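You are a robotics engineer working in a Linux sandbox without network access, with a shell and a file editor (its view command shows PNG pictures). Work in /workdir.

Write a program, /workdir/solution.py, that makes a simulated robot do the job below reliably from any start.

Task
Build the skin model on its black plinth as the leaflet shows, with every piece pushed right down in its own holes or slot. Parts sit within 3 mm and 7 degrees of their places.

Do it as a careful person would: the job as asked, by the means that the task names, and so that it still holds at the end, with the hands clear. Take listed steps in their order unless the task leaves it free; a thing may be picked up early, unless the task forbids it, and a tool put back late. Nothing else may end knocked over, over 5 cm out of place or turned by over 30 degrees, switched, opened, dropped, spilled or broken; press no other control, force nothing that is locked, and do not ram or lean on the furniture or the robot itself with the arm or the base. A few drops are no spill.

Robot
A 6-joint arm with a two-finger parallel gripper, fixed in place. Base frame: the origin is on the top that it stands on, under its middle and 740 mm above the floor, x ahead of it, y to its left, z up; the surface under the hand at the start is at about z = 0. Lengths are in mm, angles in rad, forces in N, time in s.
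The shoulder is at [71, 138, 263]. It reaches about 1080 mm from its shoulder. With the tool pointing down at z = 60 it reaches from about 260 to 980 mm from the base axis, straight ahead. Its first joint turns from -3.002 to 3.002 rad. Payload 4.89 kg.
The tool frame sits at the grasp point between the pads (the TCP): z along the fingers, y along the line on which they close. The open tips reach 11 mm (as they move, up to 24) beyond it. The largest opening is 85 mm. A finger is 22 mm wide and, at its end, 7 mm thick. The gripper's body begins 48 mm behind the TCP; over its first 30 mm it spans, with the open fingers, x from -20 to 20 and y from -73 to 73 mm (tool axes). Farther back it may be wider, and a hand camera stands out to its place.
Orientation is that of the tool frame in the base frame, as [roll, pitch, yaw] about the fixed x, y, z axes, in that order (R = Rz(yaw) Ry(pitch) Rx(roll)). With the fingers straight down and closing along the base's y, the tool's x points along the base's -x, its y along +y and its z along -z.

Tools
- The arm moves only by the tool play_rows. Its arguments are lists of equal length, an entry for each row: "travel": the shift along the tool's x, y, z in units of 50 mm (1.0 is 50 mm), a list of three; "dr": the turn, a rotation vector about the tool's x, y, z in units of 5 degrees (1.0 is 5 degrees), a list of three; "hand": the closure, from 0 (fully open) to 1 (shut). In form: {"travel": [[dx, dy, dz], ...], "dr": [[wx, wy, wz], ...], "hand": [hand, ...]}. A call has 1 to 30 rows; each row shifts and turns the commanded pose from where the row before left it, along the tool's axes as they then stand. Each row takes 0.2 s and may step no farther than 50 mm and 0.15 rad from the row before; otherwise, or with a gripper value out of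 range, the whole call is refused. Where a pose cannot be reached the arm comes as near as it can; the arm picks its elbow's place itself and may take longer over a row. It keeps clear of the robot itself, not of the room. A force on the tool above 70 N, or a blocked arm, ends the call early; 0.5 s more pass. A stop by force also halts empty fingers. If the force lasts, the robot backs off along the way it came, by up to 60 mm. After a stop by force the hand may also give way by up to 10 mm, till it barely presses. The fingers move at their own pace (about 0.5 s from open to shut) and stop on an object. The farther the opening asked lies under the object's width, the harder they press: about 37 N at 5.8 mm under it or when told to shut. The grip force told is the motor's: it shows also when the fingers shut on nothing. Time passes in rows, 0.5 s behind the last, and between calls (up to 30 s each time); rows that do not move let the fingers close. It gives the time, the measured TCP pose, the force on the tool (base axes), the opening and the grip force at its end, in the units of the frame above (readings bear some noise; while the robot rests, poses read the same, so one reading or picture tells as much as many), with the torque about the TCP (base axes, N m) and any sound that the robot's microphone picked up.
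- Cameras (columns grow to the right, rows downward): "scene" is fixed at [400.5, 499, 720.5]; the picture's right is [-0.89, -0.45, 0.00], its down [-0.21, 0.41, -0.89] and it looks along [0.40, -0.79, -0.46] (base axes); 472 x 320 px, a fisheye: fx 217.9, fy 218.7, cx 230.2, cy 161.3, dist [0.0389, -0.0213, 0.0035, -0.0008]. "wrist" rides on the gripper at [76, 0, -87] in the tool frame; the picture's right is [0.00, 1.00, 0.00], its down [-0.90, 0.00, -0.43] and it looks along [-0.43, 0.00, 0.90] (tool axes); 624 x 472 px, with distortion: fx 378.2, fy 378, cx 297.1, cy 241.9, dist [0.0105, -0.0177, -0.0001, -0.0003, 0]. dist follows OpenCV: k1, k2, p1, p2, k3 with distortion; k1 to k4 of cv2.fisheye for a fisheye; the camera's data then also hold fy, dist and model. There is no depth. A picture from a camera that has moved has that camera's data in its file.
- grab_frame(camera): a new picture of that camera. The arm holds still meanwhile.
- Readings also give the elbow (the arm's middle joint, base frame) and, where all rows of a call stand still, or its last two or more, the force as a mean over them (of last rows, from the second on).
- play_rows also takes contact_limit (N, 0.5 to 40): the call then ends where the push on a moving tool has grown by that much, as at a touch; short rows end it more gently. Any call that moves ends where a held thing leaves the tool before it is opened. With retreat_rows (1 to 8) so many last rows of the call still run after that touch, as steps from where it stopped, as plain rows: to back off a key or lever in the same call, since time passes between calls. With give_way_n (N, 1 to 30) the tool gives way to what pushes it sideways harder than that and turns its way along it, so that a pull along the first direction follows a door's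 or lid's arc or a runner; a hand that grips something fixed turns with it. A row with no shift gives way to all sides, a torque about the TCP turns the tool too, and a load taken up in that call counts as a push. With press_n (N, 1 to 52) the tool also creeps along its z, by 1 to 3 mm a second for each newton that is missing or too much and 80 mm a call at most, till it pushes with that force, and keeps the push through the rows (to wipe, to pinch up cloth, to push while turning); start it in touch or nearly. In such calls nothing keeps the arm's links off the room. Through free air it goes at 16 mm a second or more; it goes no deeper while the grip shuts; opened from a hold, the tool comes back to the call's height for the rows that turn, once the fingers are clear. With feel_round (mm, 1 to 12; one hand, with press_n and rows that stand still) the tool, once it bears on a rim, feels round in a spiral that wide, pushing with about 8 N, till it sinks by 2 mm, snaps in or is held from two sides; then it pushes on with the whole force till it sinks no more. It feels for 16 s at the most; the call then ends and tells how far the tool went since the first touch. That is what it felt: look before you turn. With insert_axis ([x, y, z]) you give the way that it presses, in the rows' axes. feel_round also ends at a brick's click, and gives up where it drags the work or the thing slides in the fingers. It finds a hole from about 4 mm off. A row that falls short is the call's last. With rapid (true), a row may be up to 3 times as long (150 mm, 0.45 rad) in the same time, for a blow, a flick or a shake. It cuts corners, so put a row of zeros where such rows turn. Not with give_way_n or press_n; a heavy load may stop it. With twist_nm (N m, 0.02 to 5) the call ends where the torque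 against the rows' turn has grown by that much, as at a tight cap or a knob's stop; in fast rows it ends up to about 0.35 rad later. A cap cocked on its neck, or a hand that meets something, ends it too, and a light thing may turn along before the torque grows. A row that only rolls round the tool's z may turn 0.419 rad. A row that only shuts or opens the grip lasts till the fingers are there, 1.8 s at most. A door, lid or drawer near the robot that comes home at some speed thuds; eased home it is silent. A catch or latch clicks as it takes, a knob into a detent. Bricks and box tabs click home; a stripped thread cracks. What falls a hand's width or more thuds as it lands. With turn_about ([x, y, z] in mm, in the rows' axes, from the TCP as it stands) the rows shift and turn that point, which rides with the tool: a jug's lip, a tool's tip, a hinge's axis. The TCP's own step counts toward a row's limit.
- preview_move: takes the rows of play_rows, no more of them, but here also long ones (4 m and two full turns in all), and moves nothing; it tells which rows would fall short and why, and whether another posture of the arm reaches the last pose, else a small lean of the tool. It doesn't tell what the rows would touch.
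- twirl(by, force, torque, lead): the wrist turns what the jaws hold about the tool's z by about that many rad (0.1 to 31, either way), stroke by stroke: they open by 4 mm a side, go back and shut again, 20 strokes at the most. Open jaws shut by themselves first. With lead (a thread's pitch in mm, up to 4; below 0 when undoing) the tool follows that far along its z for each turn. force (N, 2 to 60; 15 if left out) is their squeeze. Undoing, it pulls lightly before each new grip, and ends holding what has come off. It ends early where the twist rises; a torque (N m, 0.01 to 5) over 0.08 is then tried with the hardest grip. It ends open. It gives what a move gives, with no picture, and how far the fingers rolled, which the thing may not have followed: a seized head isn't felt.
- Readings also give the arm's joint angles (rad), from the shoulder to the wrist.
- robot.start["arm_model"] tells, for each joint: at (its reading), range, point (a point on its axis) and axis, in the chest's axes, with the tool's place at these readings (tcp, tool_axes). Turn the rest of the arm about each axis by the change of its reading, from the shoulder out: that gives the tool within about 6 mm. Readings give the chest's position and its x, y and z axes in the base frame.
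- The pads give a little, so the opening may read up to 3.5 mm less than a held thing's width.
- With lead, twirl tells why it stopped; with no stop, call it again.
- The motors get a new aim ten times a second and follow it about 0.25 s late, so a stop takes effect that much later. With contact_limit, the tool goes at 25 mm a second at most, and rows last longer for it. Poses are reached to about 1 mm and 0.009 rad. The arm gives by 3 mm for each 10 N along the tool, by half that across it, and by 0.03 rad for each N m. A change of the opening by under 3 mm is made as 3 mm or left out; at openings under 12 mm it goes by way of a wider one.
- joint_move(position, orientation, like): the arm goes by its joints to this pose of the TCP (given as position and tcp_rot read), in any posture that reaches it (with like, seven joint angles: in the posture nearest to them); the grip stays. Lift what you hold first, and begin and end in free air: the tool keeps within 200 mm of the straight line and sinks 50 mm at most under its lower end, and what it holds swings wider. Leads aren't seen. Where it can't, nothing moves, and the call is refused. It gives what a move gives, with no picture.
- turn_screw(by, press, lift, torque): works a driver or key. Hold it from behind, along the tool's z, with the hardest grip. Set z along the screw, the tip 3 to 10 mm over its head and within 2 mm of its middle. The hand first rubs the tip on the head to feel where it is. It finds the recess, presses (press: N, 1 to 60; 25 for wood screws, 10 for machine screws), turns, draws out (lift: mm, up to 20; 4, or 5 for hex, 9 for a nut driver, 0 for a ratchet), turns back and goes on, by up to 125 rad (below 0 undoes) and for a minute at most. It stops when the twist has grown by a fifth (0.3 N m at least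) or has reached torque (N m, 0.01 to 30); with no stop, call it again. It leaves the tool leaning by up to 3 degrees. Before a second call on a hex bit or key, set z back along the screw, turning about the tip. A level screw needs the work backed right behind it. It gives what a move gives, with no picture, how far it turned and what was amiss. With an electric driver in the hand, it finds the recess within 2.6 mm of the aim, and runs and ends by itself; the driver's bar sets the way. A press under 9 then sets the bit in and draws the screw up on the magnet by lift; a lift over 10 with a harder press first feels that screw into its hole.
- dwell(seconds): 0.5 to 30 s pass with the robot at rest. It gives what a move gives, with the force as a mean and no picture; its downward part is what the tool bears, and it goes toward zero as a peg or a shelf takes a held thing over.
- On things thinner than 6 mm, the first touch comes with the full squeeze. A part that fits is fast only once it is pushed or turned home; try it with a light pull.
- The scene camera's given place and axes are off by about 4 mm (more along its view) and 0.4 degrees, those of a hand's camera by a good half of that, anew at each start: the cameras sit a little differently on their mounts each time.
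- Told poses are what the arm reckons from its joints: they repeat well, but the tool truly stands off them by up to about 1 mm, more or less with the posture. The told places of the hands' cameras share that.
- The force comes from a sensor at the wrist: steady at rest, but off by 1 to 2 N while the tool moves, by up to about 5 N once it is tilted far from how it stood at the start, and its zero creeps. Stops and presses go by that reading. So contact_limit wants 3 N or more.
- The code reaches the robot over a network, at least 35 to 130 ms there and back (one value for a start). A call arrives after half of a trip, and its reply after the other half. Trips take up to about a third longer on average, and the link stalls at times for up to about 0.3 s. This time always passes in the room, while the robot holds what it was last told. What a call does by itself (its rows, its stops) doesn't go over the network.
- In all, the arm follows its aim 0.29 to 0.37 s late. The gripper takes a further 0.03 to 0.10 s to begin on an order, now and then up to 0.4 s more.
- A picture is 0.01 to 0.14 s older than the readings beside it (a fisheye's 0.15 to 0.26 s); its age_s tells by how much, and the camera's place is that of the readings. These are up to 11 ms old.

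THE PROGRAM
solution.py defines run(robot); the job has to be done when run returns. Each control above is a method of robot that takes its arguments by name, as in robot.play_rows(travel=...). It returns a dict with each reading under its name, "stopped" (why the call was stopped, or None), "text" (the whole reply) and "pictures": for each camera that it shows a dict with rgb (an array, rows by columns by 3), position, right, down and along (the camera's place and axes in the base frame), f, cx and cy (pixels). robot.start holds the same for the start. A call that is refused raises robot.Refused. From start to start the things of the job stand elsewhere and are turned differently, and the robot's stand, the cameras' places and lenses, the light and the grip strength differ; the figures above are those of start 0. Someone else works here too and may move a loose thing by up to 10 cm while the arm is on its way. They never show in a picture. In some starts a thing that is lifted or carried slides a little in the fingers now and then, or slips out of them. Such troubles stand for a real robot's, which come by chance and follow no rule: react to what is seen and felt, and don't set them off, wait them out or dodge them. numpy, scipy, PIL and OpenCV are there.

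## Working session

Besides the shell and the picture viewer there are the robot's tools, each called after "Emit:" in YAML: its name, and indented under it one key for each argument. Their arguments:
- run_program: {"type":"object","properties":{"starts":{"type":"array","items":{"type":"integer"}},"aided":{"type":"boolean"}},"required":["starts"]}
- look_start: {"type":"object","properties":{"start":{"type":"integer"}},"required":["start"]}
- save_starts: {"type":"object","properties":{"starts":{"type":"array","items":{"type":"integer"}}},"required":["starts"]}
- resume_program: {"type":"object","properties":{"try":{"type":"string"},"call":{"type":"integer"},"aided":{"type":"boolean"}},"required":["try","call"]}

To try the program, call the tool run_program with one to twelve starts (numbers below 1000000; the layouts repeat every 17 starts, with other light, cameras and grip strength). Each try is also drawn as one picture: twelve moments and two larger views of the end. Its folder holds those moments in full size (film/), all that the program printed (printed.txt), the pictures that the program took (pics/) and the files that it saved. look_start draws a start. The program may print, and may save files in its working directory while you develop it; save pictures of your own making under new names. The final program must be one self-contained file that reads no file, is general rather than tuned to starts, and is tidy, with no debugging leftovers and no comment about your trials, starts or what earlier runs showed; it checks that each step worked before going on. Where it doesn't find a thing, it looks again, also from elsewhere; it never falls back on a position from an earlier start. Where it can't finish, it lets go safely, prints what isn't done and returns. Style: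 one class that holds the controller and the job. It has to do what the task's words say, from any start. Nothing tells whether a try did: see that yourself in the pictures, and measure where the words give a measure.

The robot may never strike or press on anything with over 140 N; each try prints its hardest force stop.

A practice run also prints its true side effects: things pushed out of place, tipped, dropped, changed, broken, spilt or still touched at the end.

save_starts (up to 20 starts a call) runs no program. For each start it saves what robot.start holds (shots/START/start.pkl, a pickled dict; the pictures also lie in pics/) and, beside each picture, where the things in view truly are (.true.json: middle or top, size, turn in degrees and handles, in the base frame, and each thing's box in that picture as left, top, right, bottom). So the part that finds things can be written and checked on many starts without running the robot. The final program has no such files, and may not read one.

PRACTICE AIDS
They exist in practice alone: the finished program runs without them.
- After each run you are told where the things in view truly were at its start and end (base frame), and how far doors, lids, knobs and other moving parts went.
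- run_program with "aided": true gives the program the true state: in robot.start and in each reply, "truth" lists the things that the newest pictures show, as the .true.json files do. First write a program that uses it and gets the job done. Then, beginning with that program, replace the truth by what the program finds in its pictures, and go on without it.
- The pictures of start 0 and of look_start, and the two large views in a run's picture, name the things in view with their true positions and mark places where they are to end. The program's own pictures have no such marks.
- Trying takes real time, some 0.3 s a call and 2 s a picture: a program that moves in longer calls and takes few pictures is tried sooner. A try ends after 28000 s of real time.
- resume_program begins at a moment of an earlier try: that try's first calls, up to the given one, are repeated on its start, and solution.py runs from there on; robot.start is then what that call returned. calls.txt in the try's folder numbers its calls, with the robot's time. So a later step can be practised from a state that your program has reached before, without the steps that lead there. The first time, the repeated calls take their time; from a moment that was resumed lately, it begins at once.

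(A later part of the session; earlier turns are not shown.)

Emit:
run_program:
  starts: [1,2,3,4,5,7,9,10]
  aided: true

```text
start 1: the program ran to its end; ended at 587 s after 340 calls; force stops 1, the hardest at 91 N; side effects: none; picture: runs/013_start1/film.png
truly, at the start (base frame, mm): skin model plinth middle [532.0, 10.0, 50.0], turned 127.0 degrees; fat layer middle [268.0, -128.0, 19.0], turned 41.0 degrees; dermis layer middle [322.0, -190.0, 24.0], turned 41.0 degrees; epidermis layer middle [377.0, -253.0, 11.0], turned 41.0 degrees; model artery middle [815.0, 190.0, 21.0], turned 45.0 degrees; model vein middle [853.0, 319.0, 15.0], turned 24.0 degrees; model sweat gland middle [774.0, 119.0, 23.0], turned -13.0 degrees; model mole middle [784.0, 158.0, 17.0], turned 92.0 degrees; model oil gland middle [660.0, 331.0, 8.0], turned -135.0 degrees; model nerve ending middle [747.0, 343.0, 24.0], turned -141.0 degrees; model hair middle [633.0, 216.0, 57.0], turned 45.0 degrees; model hair middle [658.0, 240.0, 57.0], turned 45.0 degrees; model hair middle [682.0, 265.0, 57.0], turned 45.0 degrees; epidermis name tab middle [709.0, 231.0, 22.0], turned 45.0 degrees; dermis name tab middle [755.0, 277.0, 22.0], turned 45.0 degrees; fat name tab middle [663.0, 185.0, 22.0], turned 45.0 degrees
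truly, at the end (base frame, mm): skin model plinth middle [532.0, 10.0, 50.0], turned 127.0 degrees; fat layer middle [515.0, -3.0, 33.0], turned 128.0 degrees; dermis layer middle [538.0, -33.0, 68.0], turned 127.0 degrees; epidermis layer middle [562.0, -64.0, 95.0], turned 127.0 degrees; model artery middle [469.0, 56.0, 51.0], turned -53.0 degrees; model vein middle [449.0, 83.0, 51.0], turned 128.0 degrees; model oil gland middle [660.0, 331.0, 8.0], turned -135.0 degrees; epidermis name tab middle [709.0, 231.0, 22.0], turned 45.0 degrees; dermis name tab middle [755.0, 277.0, 22.0], turned 45.0 degrees; fat name tab middle [663.0, 185.0, 22.0], turned 45.0 degrees; skin model leaflet middle [322.0, 219.0, 133.0], turned 42.0 degrees
Not done: mole, oil gland, nerve ending, sweat gland, first hair, second hair, third hair, epidermis tab, dermis tab, fat tab.

start 2: the program ran to its end; ended at 1009 s after 562 calls; force stops 0; side effects: none; picture: runs/013_start2/film.png
truly, at the start (base frame, mm): skin model plinth middle [611.0, 13.0, 50.0], turned 82.0 degrees; fat layer middle [747.0, -271.0, 19.0], turned 135.0 degrees; dermis layer middle [806.0, -212.0, 24.0], turned 135.0 degrees; epidermis layer middle [865.0, -154.0, 11.0], turned 135.0 degrees; model artery middle [308.0, 344.0, 15.0], turned -65.0 degrees; model vein middle [433.0, 283.0, 21.0], turned 4.0 degrees; model sweat gland middle [460.0, 213.0, 23.0], turned 57.0 degrees; model mole middle [499.0, 193.0, 17.0], turned 38.0 degrees; model oil gland middle [196.0, 251.0, 18.0], turned 19.0 degrees; model nerve ending middle [268.0, 187.0, 24.0], turned -44.0 degrees; model hair middle [376.0, 96.0, 57.0], turned 133.0 degrees; model hair middle [352.0, 122.0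, 57.0], turned 133.0 degrees; model hair middle [328.0, 147.0, 57.0], turned 133.0 degrees; epidermis name tab middle [363.0, 173.0, 22.0], turned 133.0 degrees; dermis name tab middle [319.0, 221.0, 22.0], turned 133.0 degrees; fat name tab middle [407.0, 125.0, 22.0], turned 133.0 degrees
truly, at the end (base frame, mm): skin model plinth middle [611.0, 13.0, 50.0], turned 82.0 degrees; fat layer middle [591.0, 15.0, 33.0], turned 83.0 degrees; dermis layer middle [586.0, -22.0, 68.0], turned 82.0 degrees; epidermis layer middle [580.0, -62.0, 95.0], turned 82.0 degrees; model artery middle [601.0, 90.0, 51.0], turned -97.0 degrees; model vein middle [605.0, 122.0, 51.0], turned -97.0 degrees; model sweat gland middle [609.0, 48.0, 95.0], turned 18.0 degrees; model mole middle [566.0, -59.0, 103.0], turned 152.0 degrees; model oil gland middle [602.0, 6.0, 94.0], turned 9.0 degrees; model nerve ending middle [582.0, 31.0, 96.0], turned -127.0 degrees; model hair middle [593.0, -64.0, 101.0], turned -173.0 degrees; model hair middle [589.0, -90.0, 101.0], turned -127.0 degrees; model hair middle [597.0, -37.0, 101.0], turned 172.0 degrees; epidermis name tab middle [645.0, -70.0, 36.0], turned 83.0 degrees; dermis name tab middle [658.0, 18.0, 36.0], turned 82.0 degrees; fat name tab middle [668.0, 95.0, 36.0], turned 82.0 degrees
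The skin model is built.

start 3: the program ran to its end; ended at 802 s after 413 calls; force stops 0; side effects: none; picture: runs/013_start3/film.png
truly, at the start (base frame, mm): skin model plinth middle [561.0, -4.0, 50.0], turned 132.0 degrees; fat layer middle [342.0, -121.0, 19.0], turned 46.0 degrees; dermis layer middle [402.0, -178.0, 24.0], turned 46.0 degrees; epidermis layer middle [502.0, -186.0, 11.0], turned 35.0 degrees; model artery middle [805.0, 325.0, 6.0], turned -166.0 degrees; model vein middle [883.0, 287.0, 15.0], turned -119.0 degrees; model sweat gland middle [820.0, 103.0, 23.0], turned -32.0 degrees; model mole middle [766.0, 81.0, 17.0], turned 119.0 degrees; model oil gland middle [822.0, 183.0, 24.0], turned 147.0 degrees; model hair middle [662.0, 184.0, 57.0], turned 44.0 degrees; model hair middle [687.0, 208.0, 57.0], turned 44.0 degrees; model hair middle [712.0, 233.0, 57.0], turned 44.0 degrees; epidermis name tab middle [739.0, 198.0, 22.0], turned 44.0 degrees; dermis name tab middle [785.0, 243.0, 22.0], turned 44.0 degrees; fat name tab middle [692.0, 153.0, 22.0], turned 44.0 degrees; skin model leaflet middle [390.0, 218.0, 133.0], turned 51.0 degrees
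truly, at the end (base frame, mm): skin model plinth middle [561.0, -4.0, 50.0], turned 132.0 degrees; fat layer middle [547.0, -17.0, 33.0], turned 132.0 degrees; dermis layer middle [572.0, -46.0, 68.0], turned 132.0 degrees; epidermis layer middle [598.0, -74.0, 95.0], turned 132.0 degrees; model artery middle [496.0, 39.0, 51.0], turned 132.0 degrees; model vein middle [474.0, 63.0, 51.0], turned -48.0 degrees; model sweat gland middle [533.0, 17.0, 95.0], turned 10.0 degrees; model mole middle [588.0, -84.0, 103.0], turned -49.0 degrees; model oil gland middle [560.0, -15.0, 94.0], turned -93.0 degrees; model nerve ending middle [529.0, -16.0, 96.0], turned 101.0 degrees; model hair middle [608.0, -68.0, 101.0], turned -167.0 degrees; model hair middle [626.0, -88.0, 101.0], turned 57.0 degrees; model hair middle [716.0, 227.0, 40.0], turned -139.0 degrees; epidermis name tab middle [749.0, 180.0, 22.0], turned 45.0 degrees; dermis name tab middle [795.0, 225.0, 22.0], turned 45.0 degrees; fat name tab middle [704.0, 132.0, 22.0], turned 45.0 degrees
Not done: third hair, epidermis tab, dermis tab, fat tab.

start 4: the program ran to its end; ended at 307 s after 172 calls; force stops 0; side effects: none; picture: runs/013_start4/film.png
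truly, at the start (base frame, mm): skin model plinth middle [560.0, -39.0, 50.0], turned 122.0 degrees; fat layer middle [293.0, -188.0, 19.0], turned 48.0 degrees; dermis layer middle [355.0, -244.0, 24.0], turned 48.0 degrees; epidermis layer middle [417.0, -299.0, 11.0], turned 48.0 degrees; model artery middle [930.0, 237.0, 15.0], turned 133.0 degrees; model vein middle [863.0, 279.0, 6.0], turned 144.0 degrees; model sweat gland middle [814.0, 109.0, 12.0], turned 39.0 degrees; model mole middle [776.0, 82.0, 17.0], turned -176.0 degrees; model oil gland middle [963.0, 222.0, 18.0], turned 146.0 degrees; model nerve ending middle [734.0, 272.0, 24.0], turned -87.0 degrees; model hair middle [668.0, 181.0, 57.0], turned 45.0 degrees; model hair middle [693.0, 205.0, 57.0], turned 45.0 degrees; model hair middle [718.0, 230.0, 57.0], turned 45.0 degrees; epidermis name tab middle [745.0, 196.0, 22.0], turned 45.0 degrees; dermis name tab middle [790.0, 242.0, 22.0], turned 45.0 degrees; fat name tab middle [699.0, 150.0, 22.0], turned 45.0 degrees
truly, at the end (base frame, mm): skin model plinth middle [560.0, -40.0, 50.0], turned 122.0 degrees; fat layer middle [543.0, -51.0, 33.0], turned 122.0 degrees; dermis layer middle [563.0, -83.0, 68.0], turned 122.0 degrees; epidermis layer middle [584.0, -117.0, 95.0], turned 122.0 degrees; model artery middle [505.0, 13.0, 51.0], turned 122.0 degrees; model vein middle [863.0, 279.0, 6.0], turned 144.0 degrees; model sweat gland middle [814.0, 109.0, 12.0], turned 39.0 degrees; model oil gland middle [963.0, 222.0, 18.0], turned 146.0 degrees; epidermis name tab middle [745.0, 196.0, 22.0], turned 45.0 degrees; dermis name tab middle [790.0, 242.0, 22.0], turned 45.0 degrees; fat name tab middle [699.0, 150.0, 22.0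], turned 45.0 degrees; model parts tray middle [771.0, 177.0, 18.0], turned 45.0 degrees; skin model leaflet middle [427.0, 246.0, 133.0], turned 44.0 degrees
Not done: vein, mole, oil gland, nerve ending, sweat gland, first hair, second hair, third hair, epidermis tab, dermis tab, fat tab.

start 5: the program ran to its end; ended at 1259 s after 701 calls; force stops 0; side effects: none; picture: runs/013_start5/film.png
truly, at the start (base frame, mm): skin model plinth middle [407.0, -438.0, 50.0], turned -170.0 degrees; fat layer middle [333.0, -723.0, 19.0], turned 91.0 degrees; dermis layer middle [416.0, -721.0, 24.0], turned 91.0 degrees; epidermis layer middle [499.0, -719.0, 11.0], turned 91.0 degrees; model artery middle [474.0, -104.0, 21.0], turned -12.0 degrees; model vein middle [442.0, 26.0, 15.0], turned 70.0 degrees; model sweat gland middle [518.0, -209.0, 23.0], turned 139.0 degrees; model mole middle [472.0, -219.0, 17.0], turned -63.0 degrees; model oil gland middle [361.0, -91.0, 22.0], turned -104.0 degrees; model nerve ending middle [435.0, -59.0, 26.0], turned 90.0 degrees; model hair middle [345.0, -200.0, 57.0], turned 90.0 degrees; model hair middle [345.0, -165.0, 57.0], turned 90.0 degrees; model hair middle [345.0, -130.0, 57.0], turned 90.0 degrees; epidermis name tab middle [388.0, -135.0, 22.0], turned 90.0 degrees; dermis name tab middle [388.0, -70.0, 22.0], turned 90.0 degrees; fat name tab middle [388.0, -200.0, 22.0], turned 90.0 degrees
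truly, at the end (base frame, mm): skin model plinth middle [409.0, -438.0, 50.0], turned -170.0 degrees; fat layer middle [413.0, -458.0, 33.0], turned -170.0 degrees; dermis layer middle [450.0, -452.0, 68.0], turned -170.0 degrees; epidermis layer middle [488.0, -444.0, 95.0], turned -170.0 degrees; model artery middle [339.0, -472.0, 51.0], turned -169.0 degrees; model vein middle [306.0, -477.0, 51.0], turned -170.0 degrees; model sweat gland middle [376.0, -453.0, 95.0], turned -106.0 degrees; model mole middle [490.0, -459.0, 103.0], turned 7.0 degrees; model oil gland middle [417.0, -445.0, 94.0], turned 60.0 degrees; model nerve ending middle [402.0, -473.0, 96.0], turned 85.0 degrees; model hair middle [366.0, -193.0, 32.0], turned 66.0 degrees; model hair middle [514.0, -427.0, 101.0], turned 25.0 degrees; model hair middle [342.0, -130.0, 57.0], turned 89.0 degrees; epidermis name tab middle [385.0, -135.0, 22.0], turned 89.0 degrees; dermis name tab middle [386.0, -70.0, 22.0], turned 89.0 degrees; fat name tab middle [385.0, -201.0, 22.0], turned 97.0 degrees
truly, parts that move: towel hamper lid turns from 0 (shut) to 86 (open) degrees: -0 at the start, -0 to -0 on the way, -0 at the end
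Not done: second hair, third hair, epidermis tab, dermis tab, fat tab.

start 7: the program ran to its end; ended at 999 s after 512 calls; force stops 0; side effects: none; picture: runs/013_start7/film.png
truly, at the start (base frame, mm): skin model plinth middle [528.0, -39.0, 50.0], turned 135.0 degrees; fat layer middle [297.0, -185.0, 19.0], turned 46.0 degrees; dermis layer middle [357.0, -243.0, 24.0], turned 46.0 degrees; epidermis layer middle [416.0, -301.0, 11.0], turned 46.0 degrees; model artery middle [736.0, 319.0, 15.0], turned -57.0 degrees; model vein middle [932.0, 255.0, 15.0], turned 162.0 degrees; model sweat gland middle [776.0, 77.0, 12.0], turned -130.0 degrees; model mole middle [832.0, 109.0, 17.0], turned -41.0 degrees; model oil gland middle [783.0, 287.0, 22.0], turned 85.0 degrees; model nerve ending middle [810.0, 162.0, 26.0], turned -118.0 degrees; model hair middle [668.0, 180.0, 57.0], turned 45.0 degrees; model hair middle [693.0, 205.0, 57.0], turned 45.0 degrees; model hair middle [718.0, 230.0, 57.0], turned 45.0 degrees; epidermis name tab middle [745.0, 196.0, 22.0], turned 45.0 degrees; dermis name tab middle [791.0, 242.0, 22.0], turned 45.0 degrees; fat name tab middle [699.0, 150.0, 22.0], turned 45.0 degrees
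truly, at the end (base frame, mm): skin model plinth middle [528.0, -38.0, 50.0], turned 136.0 degrees; fat layer middle [514.0, -51.0, 33.0], turned 136.0 degrees; dermis layer middle [541.0, -78.0, 68.0], turned 136.0 degrees; epidermis layer middle [569.0, -106.0, 95.0], turned 136.0 degrees; model artery middle [461.0, 1.0, 51.0], turned -44.0 degrees; model vein middle [437.0, 24.0, 51.0], turned -44.0 degrees; model sweat gland middle [498.0, -18.0, 95.0], turned -157.0 degrees; model mole middle [559.0, -115.0, 103.0], turned -10.0 degrees; model oil gland middle [527.0, -48.0, 94.0], turned -64.0 degrees; model nerve ending middle [496.0, -50.0, 96.0], turned -147.0 degrees; model hair middle [559.0, -78.0, 101.0], turned 151.0 degrees; model hair middle [597.0, -117.0, 101.0], turned -104.0 degrees; model hair middle [578.0, -98.0, 101.0], turned 49.0 degrees; epidermis name tab middle [616.0, -60.0, 36.0], turned -44.0 degrees; dermis name tab middle [551.0, 3.0, 36.0], turned 135.0 degrees; fat name tab middle [495.0, 58.0, 36.0], turned -45.0 degrees
The skin model is built.

start 9: the program ran to its end; ended at 1106 s after 589 calls; force stops 0; side effects: none; picture: runs/013_start9/film.png
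truly, at the start (base frame, mm): skin model plinth middle [610.0, 30.0, 50.0], turned -45.0 degrees; fat layer middle [295.0, -182.0, 19.0], turned 45.0 degrees; dermis layer middle [354.0, -240.0, 24.0], turned 45.0 degrees; epidermis layer middle [412.0, -299.0, 11.0], turned 45.0 degrees; model artery middle [953.0, 213.0, 15.0], turned -72.0 degrees; model vein middle [905.0, 248.0, 6.0], turned 3.0 degrees; model sweat gland middle [747.0, 65.0, 23.0], turned 170.0 degrees; model mole middle [783.0, 113.0, 17.0], turned -90.0 degrees; model oil gland middle [798.0, 183.0, 24.0], turned 45.0 degrees; model nerve ending middle [789.0, 358.0, 20.0], turned -125.0 degrees; model hair middle [668.0, 181.0, 57.0], turned 45.0 degrees; model hair middle [693.0, 205.0, 57.0], turned 45.0 degrees; model hair middle [718.0, 230.0, 57.0], turned 45.0 degrees; epidermis name tab middle [745.0, 196.0, 22.0], turned 45.0 degrees; dermis name tab middle [790.0, 242.0, 22.0], turned 45.0 degrees; fat name tab middle [699.0, 150.0, 22.0], turned 45.0 degrees
truly, at the end (base frame, mm): skin model plinth middle [610.0, 30.0, 50.0], turned -45.0 degrees; fat layer middle [625.0, 45.0, 33.0], turned -45.0 degrees; dermis layer middle [599.0, 71.0, 68.0], turned -45.0 degrees; epidermis layer middle [542.0, 89.0, 95.0], turned -30.0 degrees; model artery middle [953.0, 213.0, 15.0], turned -72.0 degrees; model vein middle [905.0, 248.0, 6.0], turned 3.0 degrees; model sweat gland middle [747.0, 65.0, 23.0], turned 170.0 degrees; model mole middle [783.0, 113.0, 17.0], turned -90.0 degrees; model oil gland middle [798.0, 183.0, 24.0], turned 45.0 degrees; model hair middle [668.0, 181.0, 57.0], turned 45.0 degrees; model hair middle [693.0, 205.0, 57.0], turned 45.0 degrees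; model hair middle [718.0, 230.0, 57.0], turned 45.0 degrees; epidermis name tab middle [745.0, 196.0, 22.0], turned 45.0 degrees; dermis name tab middle [790.0, 242.0, 22.0], turned 45.0 degrees; fat name tab middle [699.0, 150.0, 22.0], turned 45.0 degrees; skin model leaflet middle [353.0, 180.0, 133.0], turned 43.0 degrees
Not done: epidermis layer, artery, vein, mole, oil gland, nerve ending, sweat gland, first hair, second hair, third hair, epidermis tab, dermis tab, fat tab.

start 10: the program ran to its end; ended at 874 s after 468 calls; force stops 0; side effects: none; picture: runs/013_start10/film.png
truly, at the start (base frame, mm): skin model plinth middle [573.0, -9.0, 50.0], turned 112.0 degrees; fat layer middle [307.0, -168.0, 19.0], turned 46.0 degrees; dermis layer middle [367.0, -226.0, 24.0], turned 46.0 degrees; epidermis layer middle [426.0, -284.0, 11.0], turned 46.0 degrees; model artery middle [849.0, 115.0, 19.0], turned 111.0 degrees; model vein middle [952.0, 216.0, 15.0], turned 176.0 degrees; model sweat gland middle [702.0, 103.0, 23.0], turned -125.0 degrees; model mole middle [778.0, 60.0, 17.0], turned 140.0 degrees; model oil gland middle [849.0, 317.0, 18.0], turned -87.0 degrees; model nerve ending middle [840.0, 298.0, 9.0], turned -118.0 degrees; model hair middle [693.0, 205.0, 57.0], turned 45.0 degrees; model hair middle [718.0, 230.0, 57.0], turned 45.0 degrees; epidermis name tab middle [745.0, 196.0, 22.0], turned 45.0 degrees; dermis name tab middle [790.0, 242.0, 22.0], turned 45.0 degrees; fat name tab middle [699.0, 150.0, 22.0], turned 45.0 degrees; skin model leaflet middle [430.0, 253.0, 133.0], turned 42.0 degrees
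truly, at the end (base frame, mm): skin model plinth middle [573.0, -10.0, 50.0], turned 112.0 degrees; fat layer middle [554.0, -17.0, 33.0], turned 112.0 degrees; dermis layer middle [568.0, -52.0, 68.0], turned 112.0 degrees; epidermis layer middle [584.0, -89.0, 95.0], turned 112.0 degrees; model artery middle [525.0, 52.0, 51.0], turned 112.0 degrees; model vein middle [513.0, 82.0, 51.0], turned -68.0 degrees; model sweat gland middle [552.0, 19.0, 95.0], turned -134.0 degrees; model mole middle [570.0, -93.0, 103.0], turned -153.0 degrees; model oil gland middle [568.0, -20.0, 94.0], turned -20.0 degrees; model nerve ending middle [538.0, -9.0, 96.0], turned -172.0 degrees; model hair middle [594.0, -85.0, 101.0], turned 7.0 degrees; model hair middle [605.0, -110.0, 101.0], turned -61.0 degrees; model hair middle [584.0, -59.0, 101.0], turned 36.0 degrees; epidermis name tab middle [643.0, -65.0, 36.0], turned -68.0 degrees; dermis name tab middle [610.0, 18.0, 36.0], turned 113.0 degrees; fat name tab middle [580.0, 91.0, 36.0], turned -68.0 degrees
The skin model is built.
```

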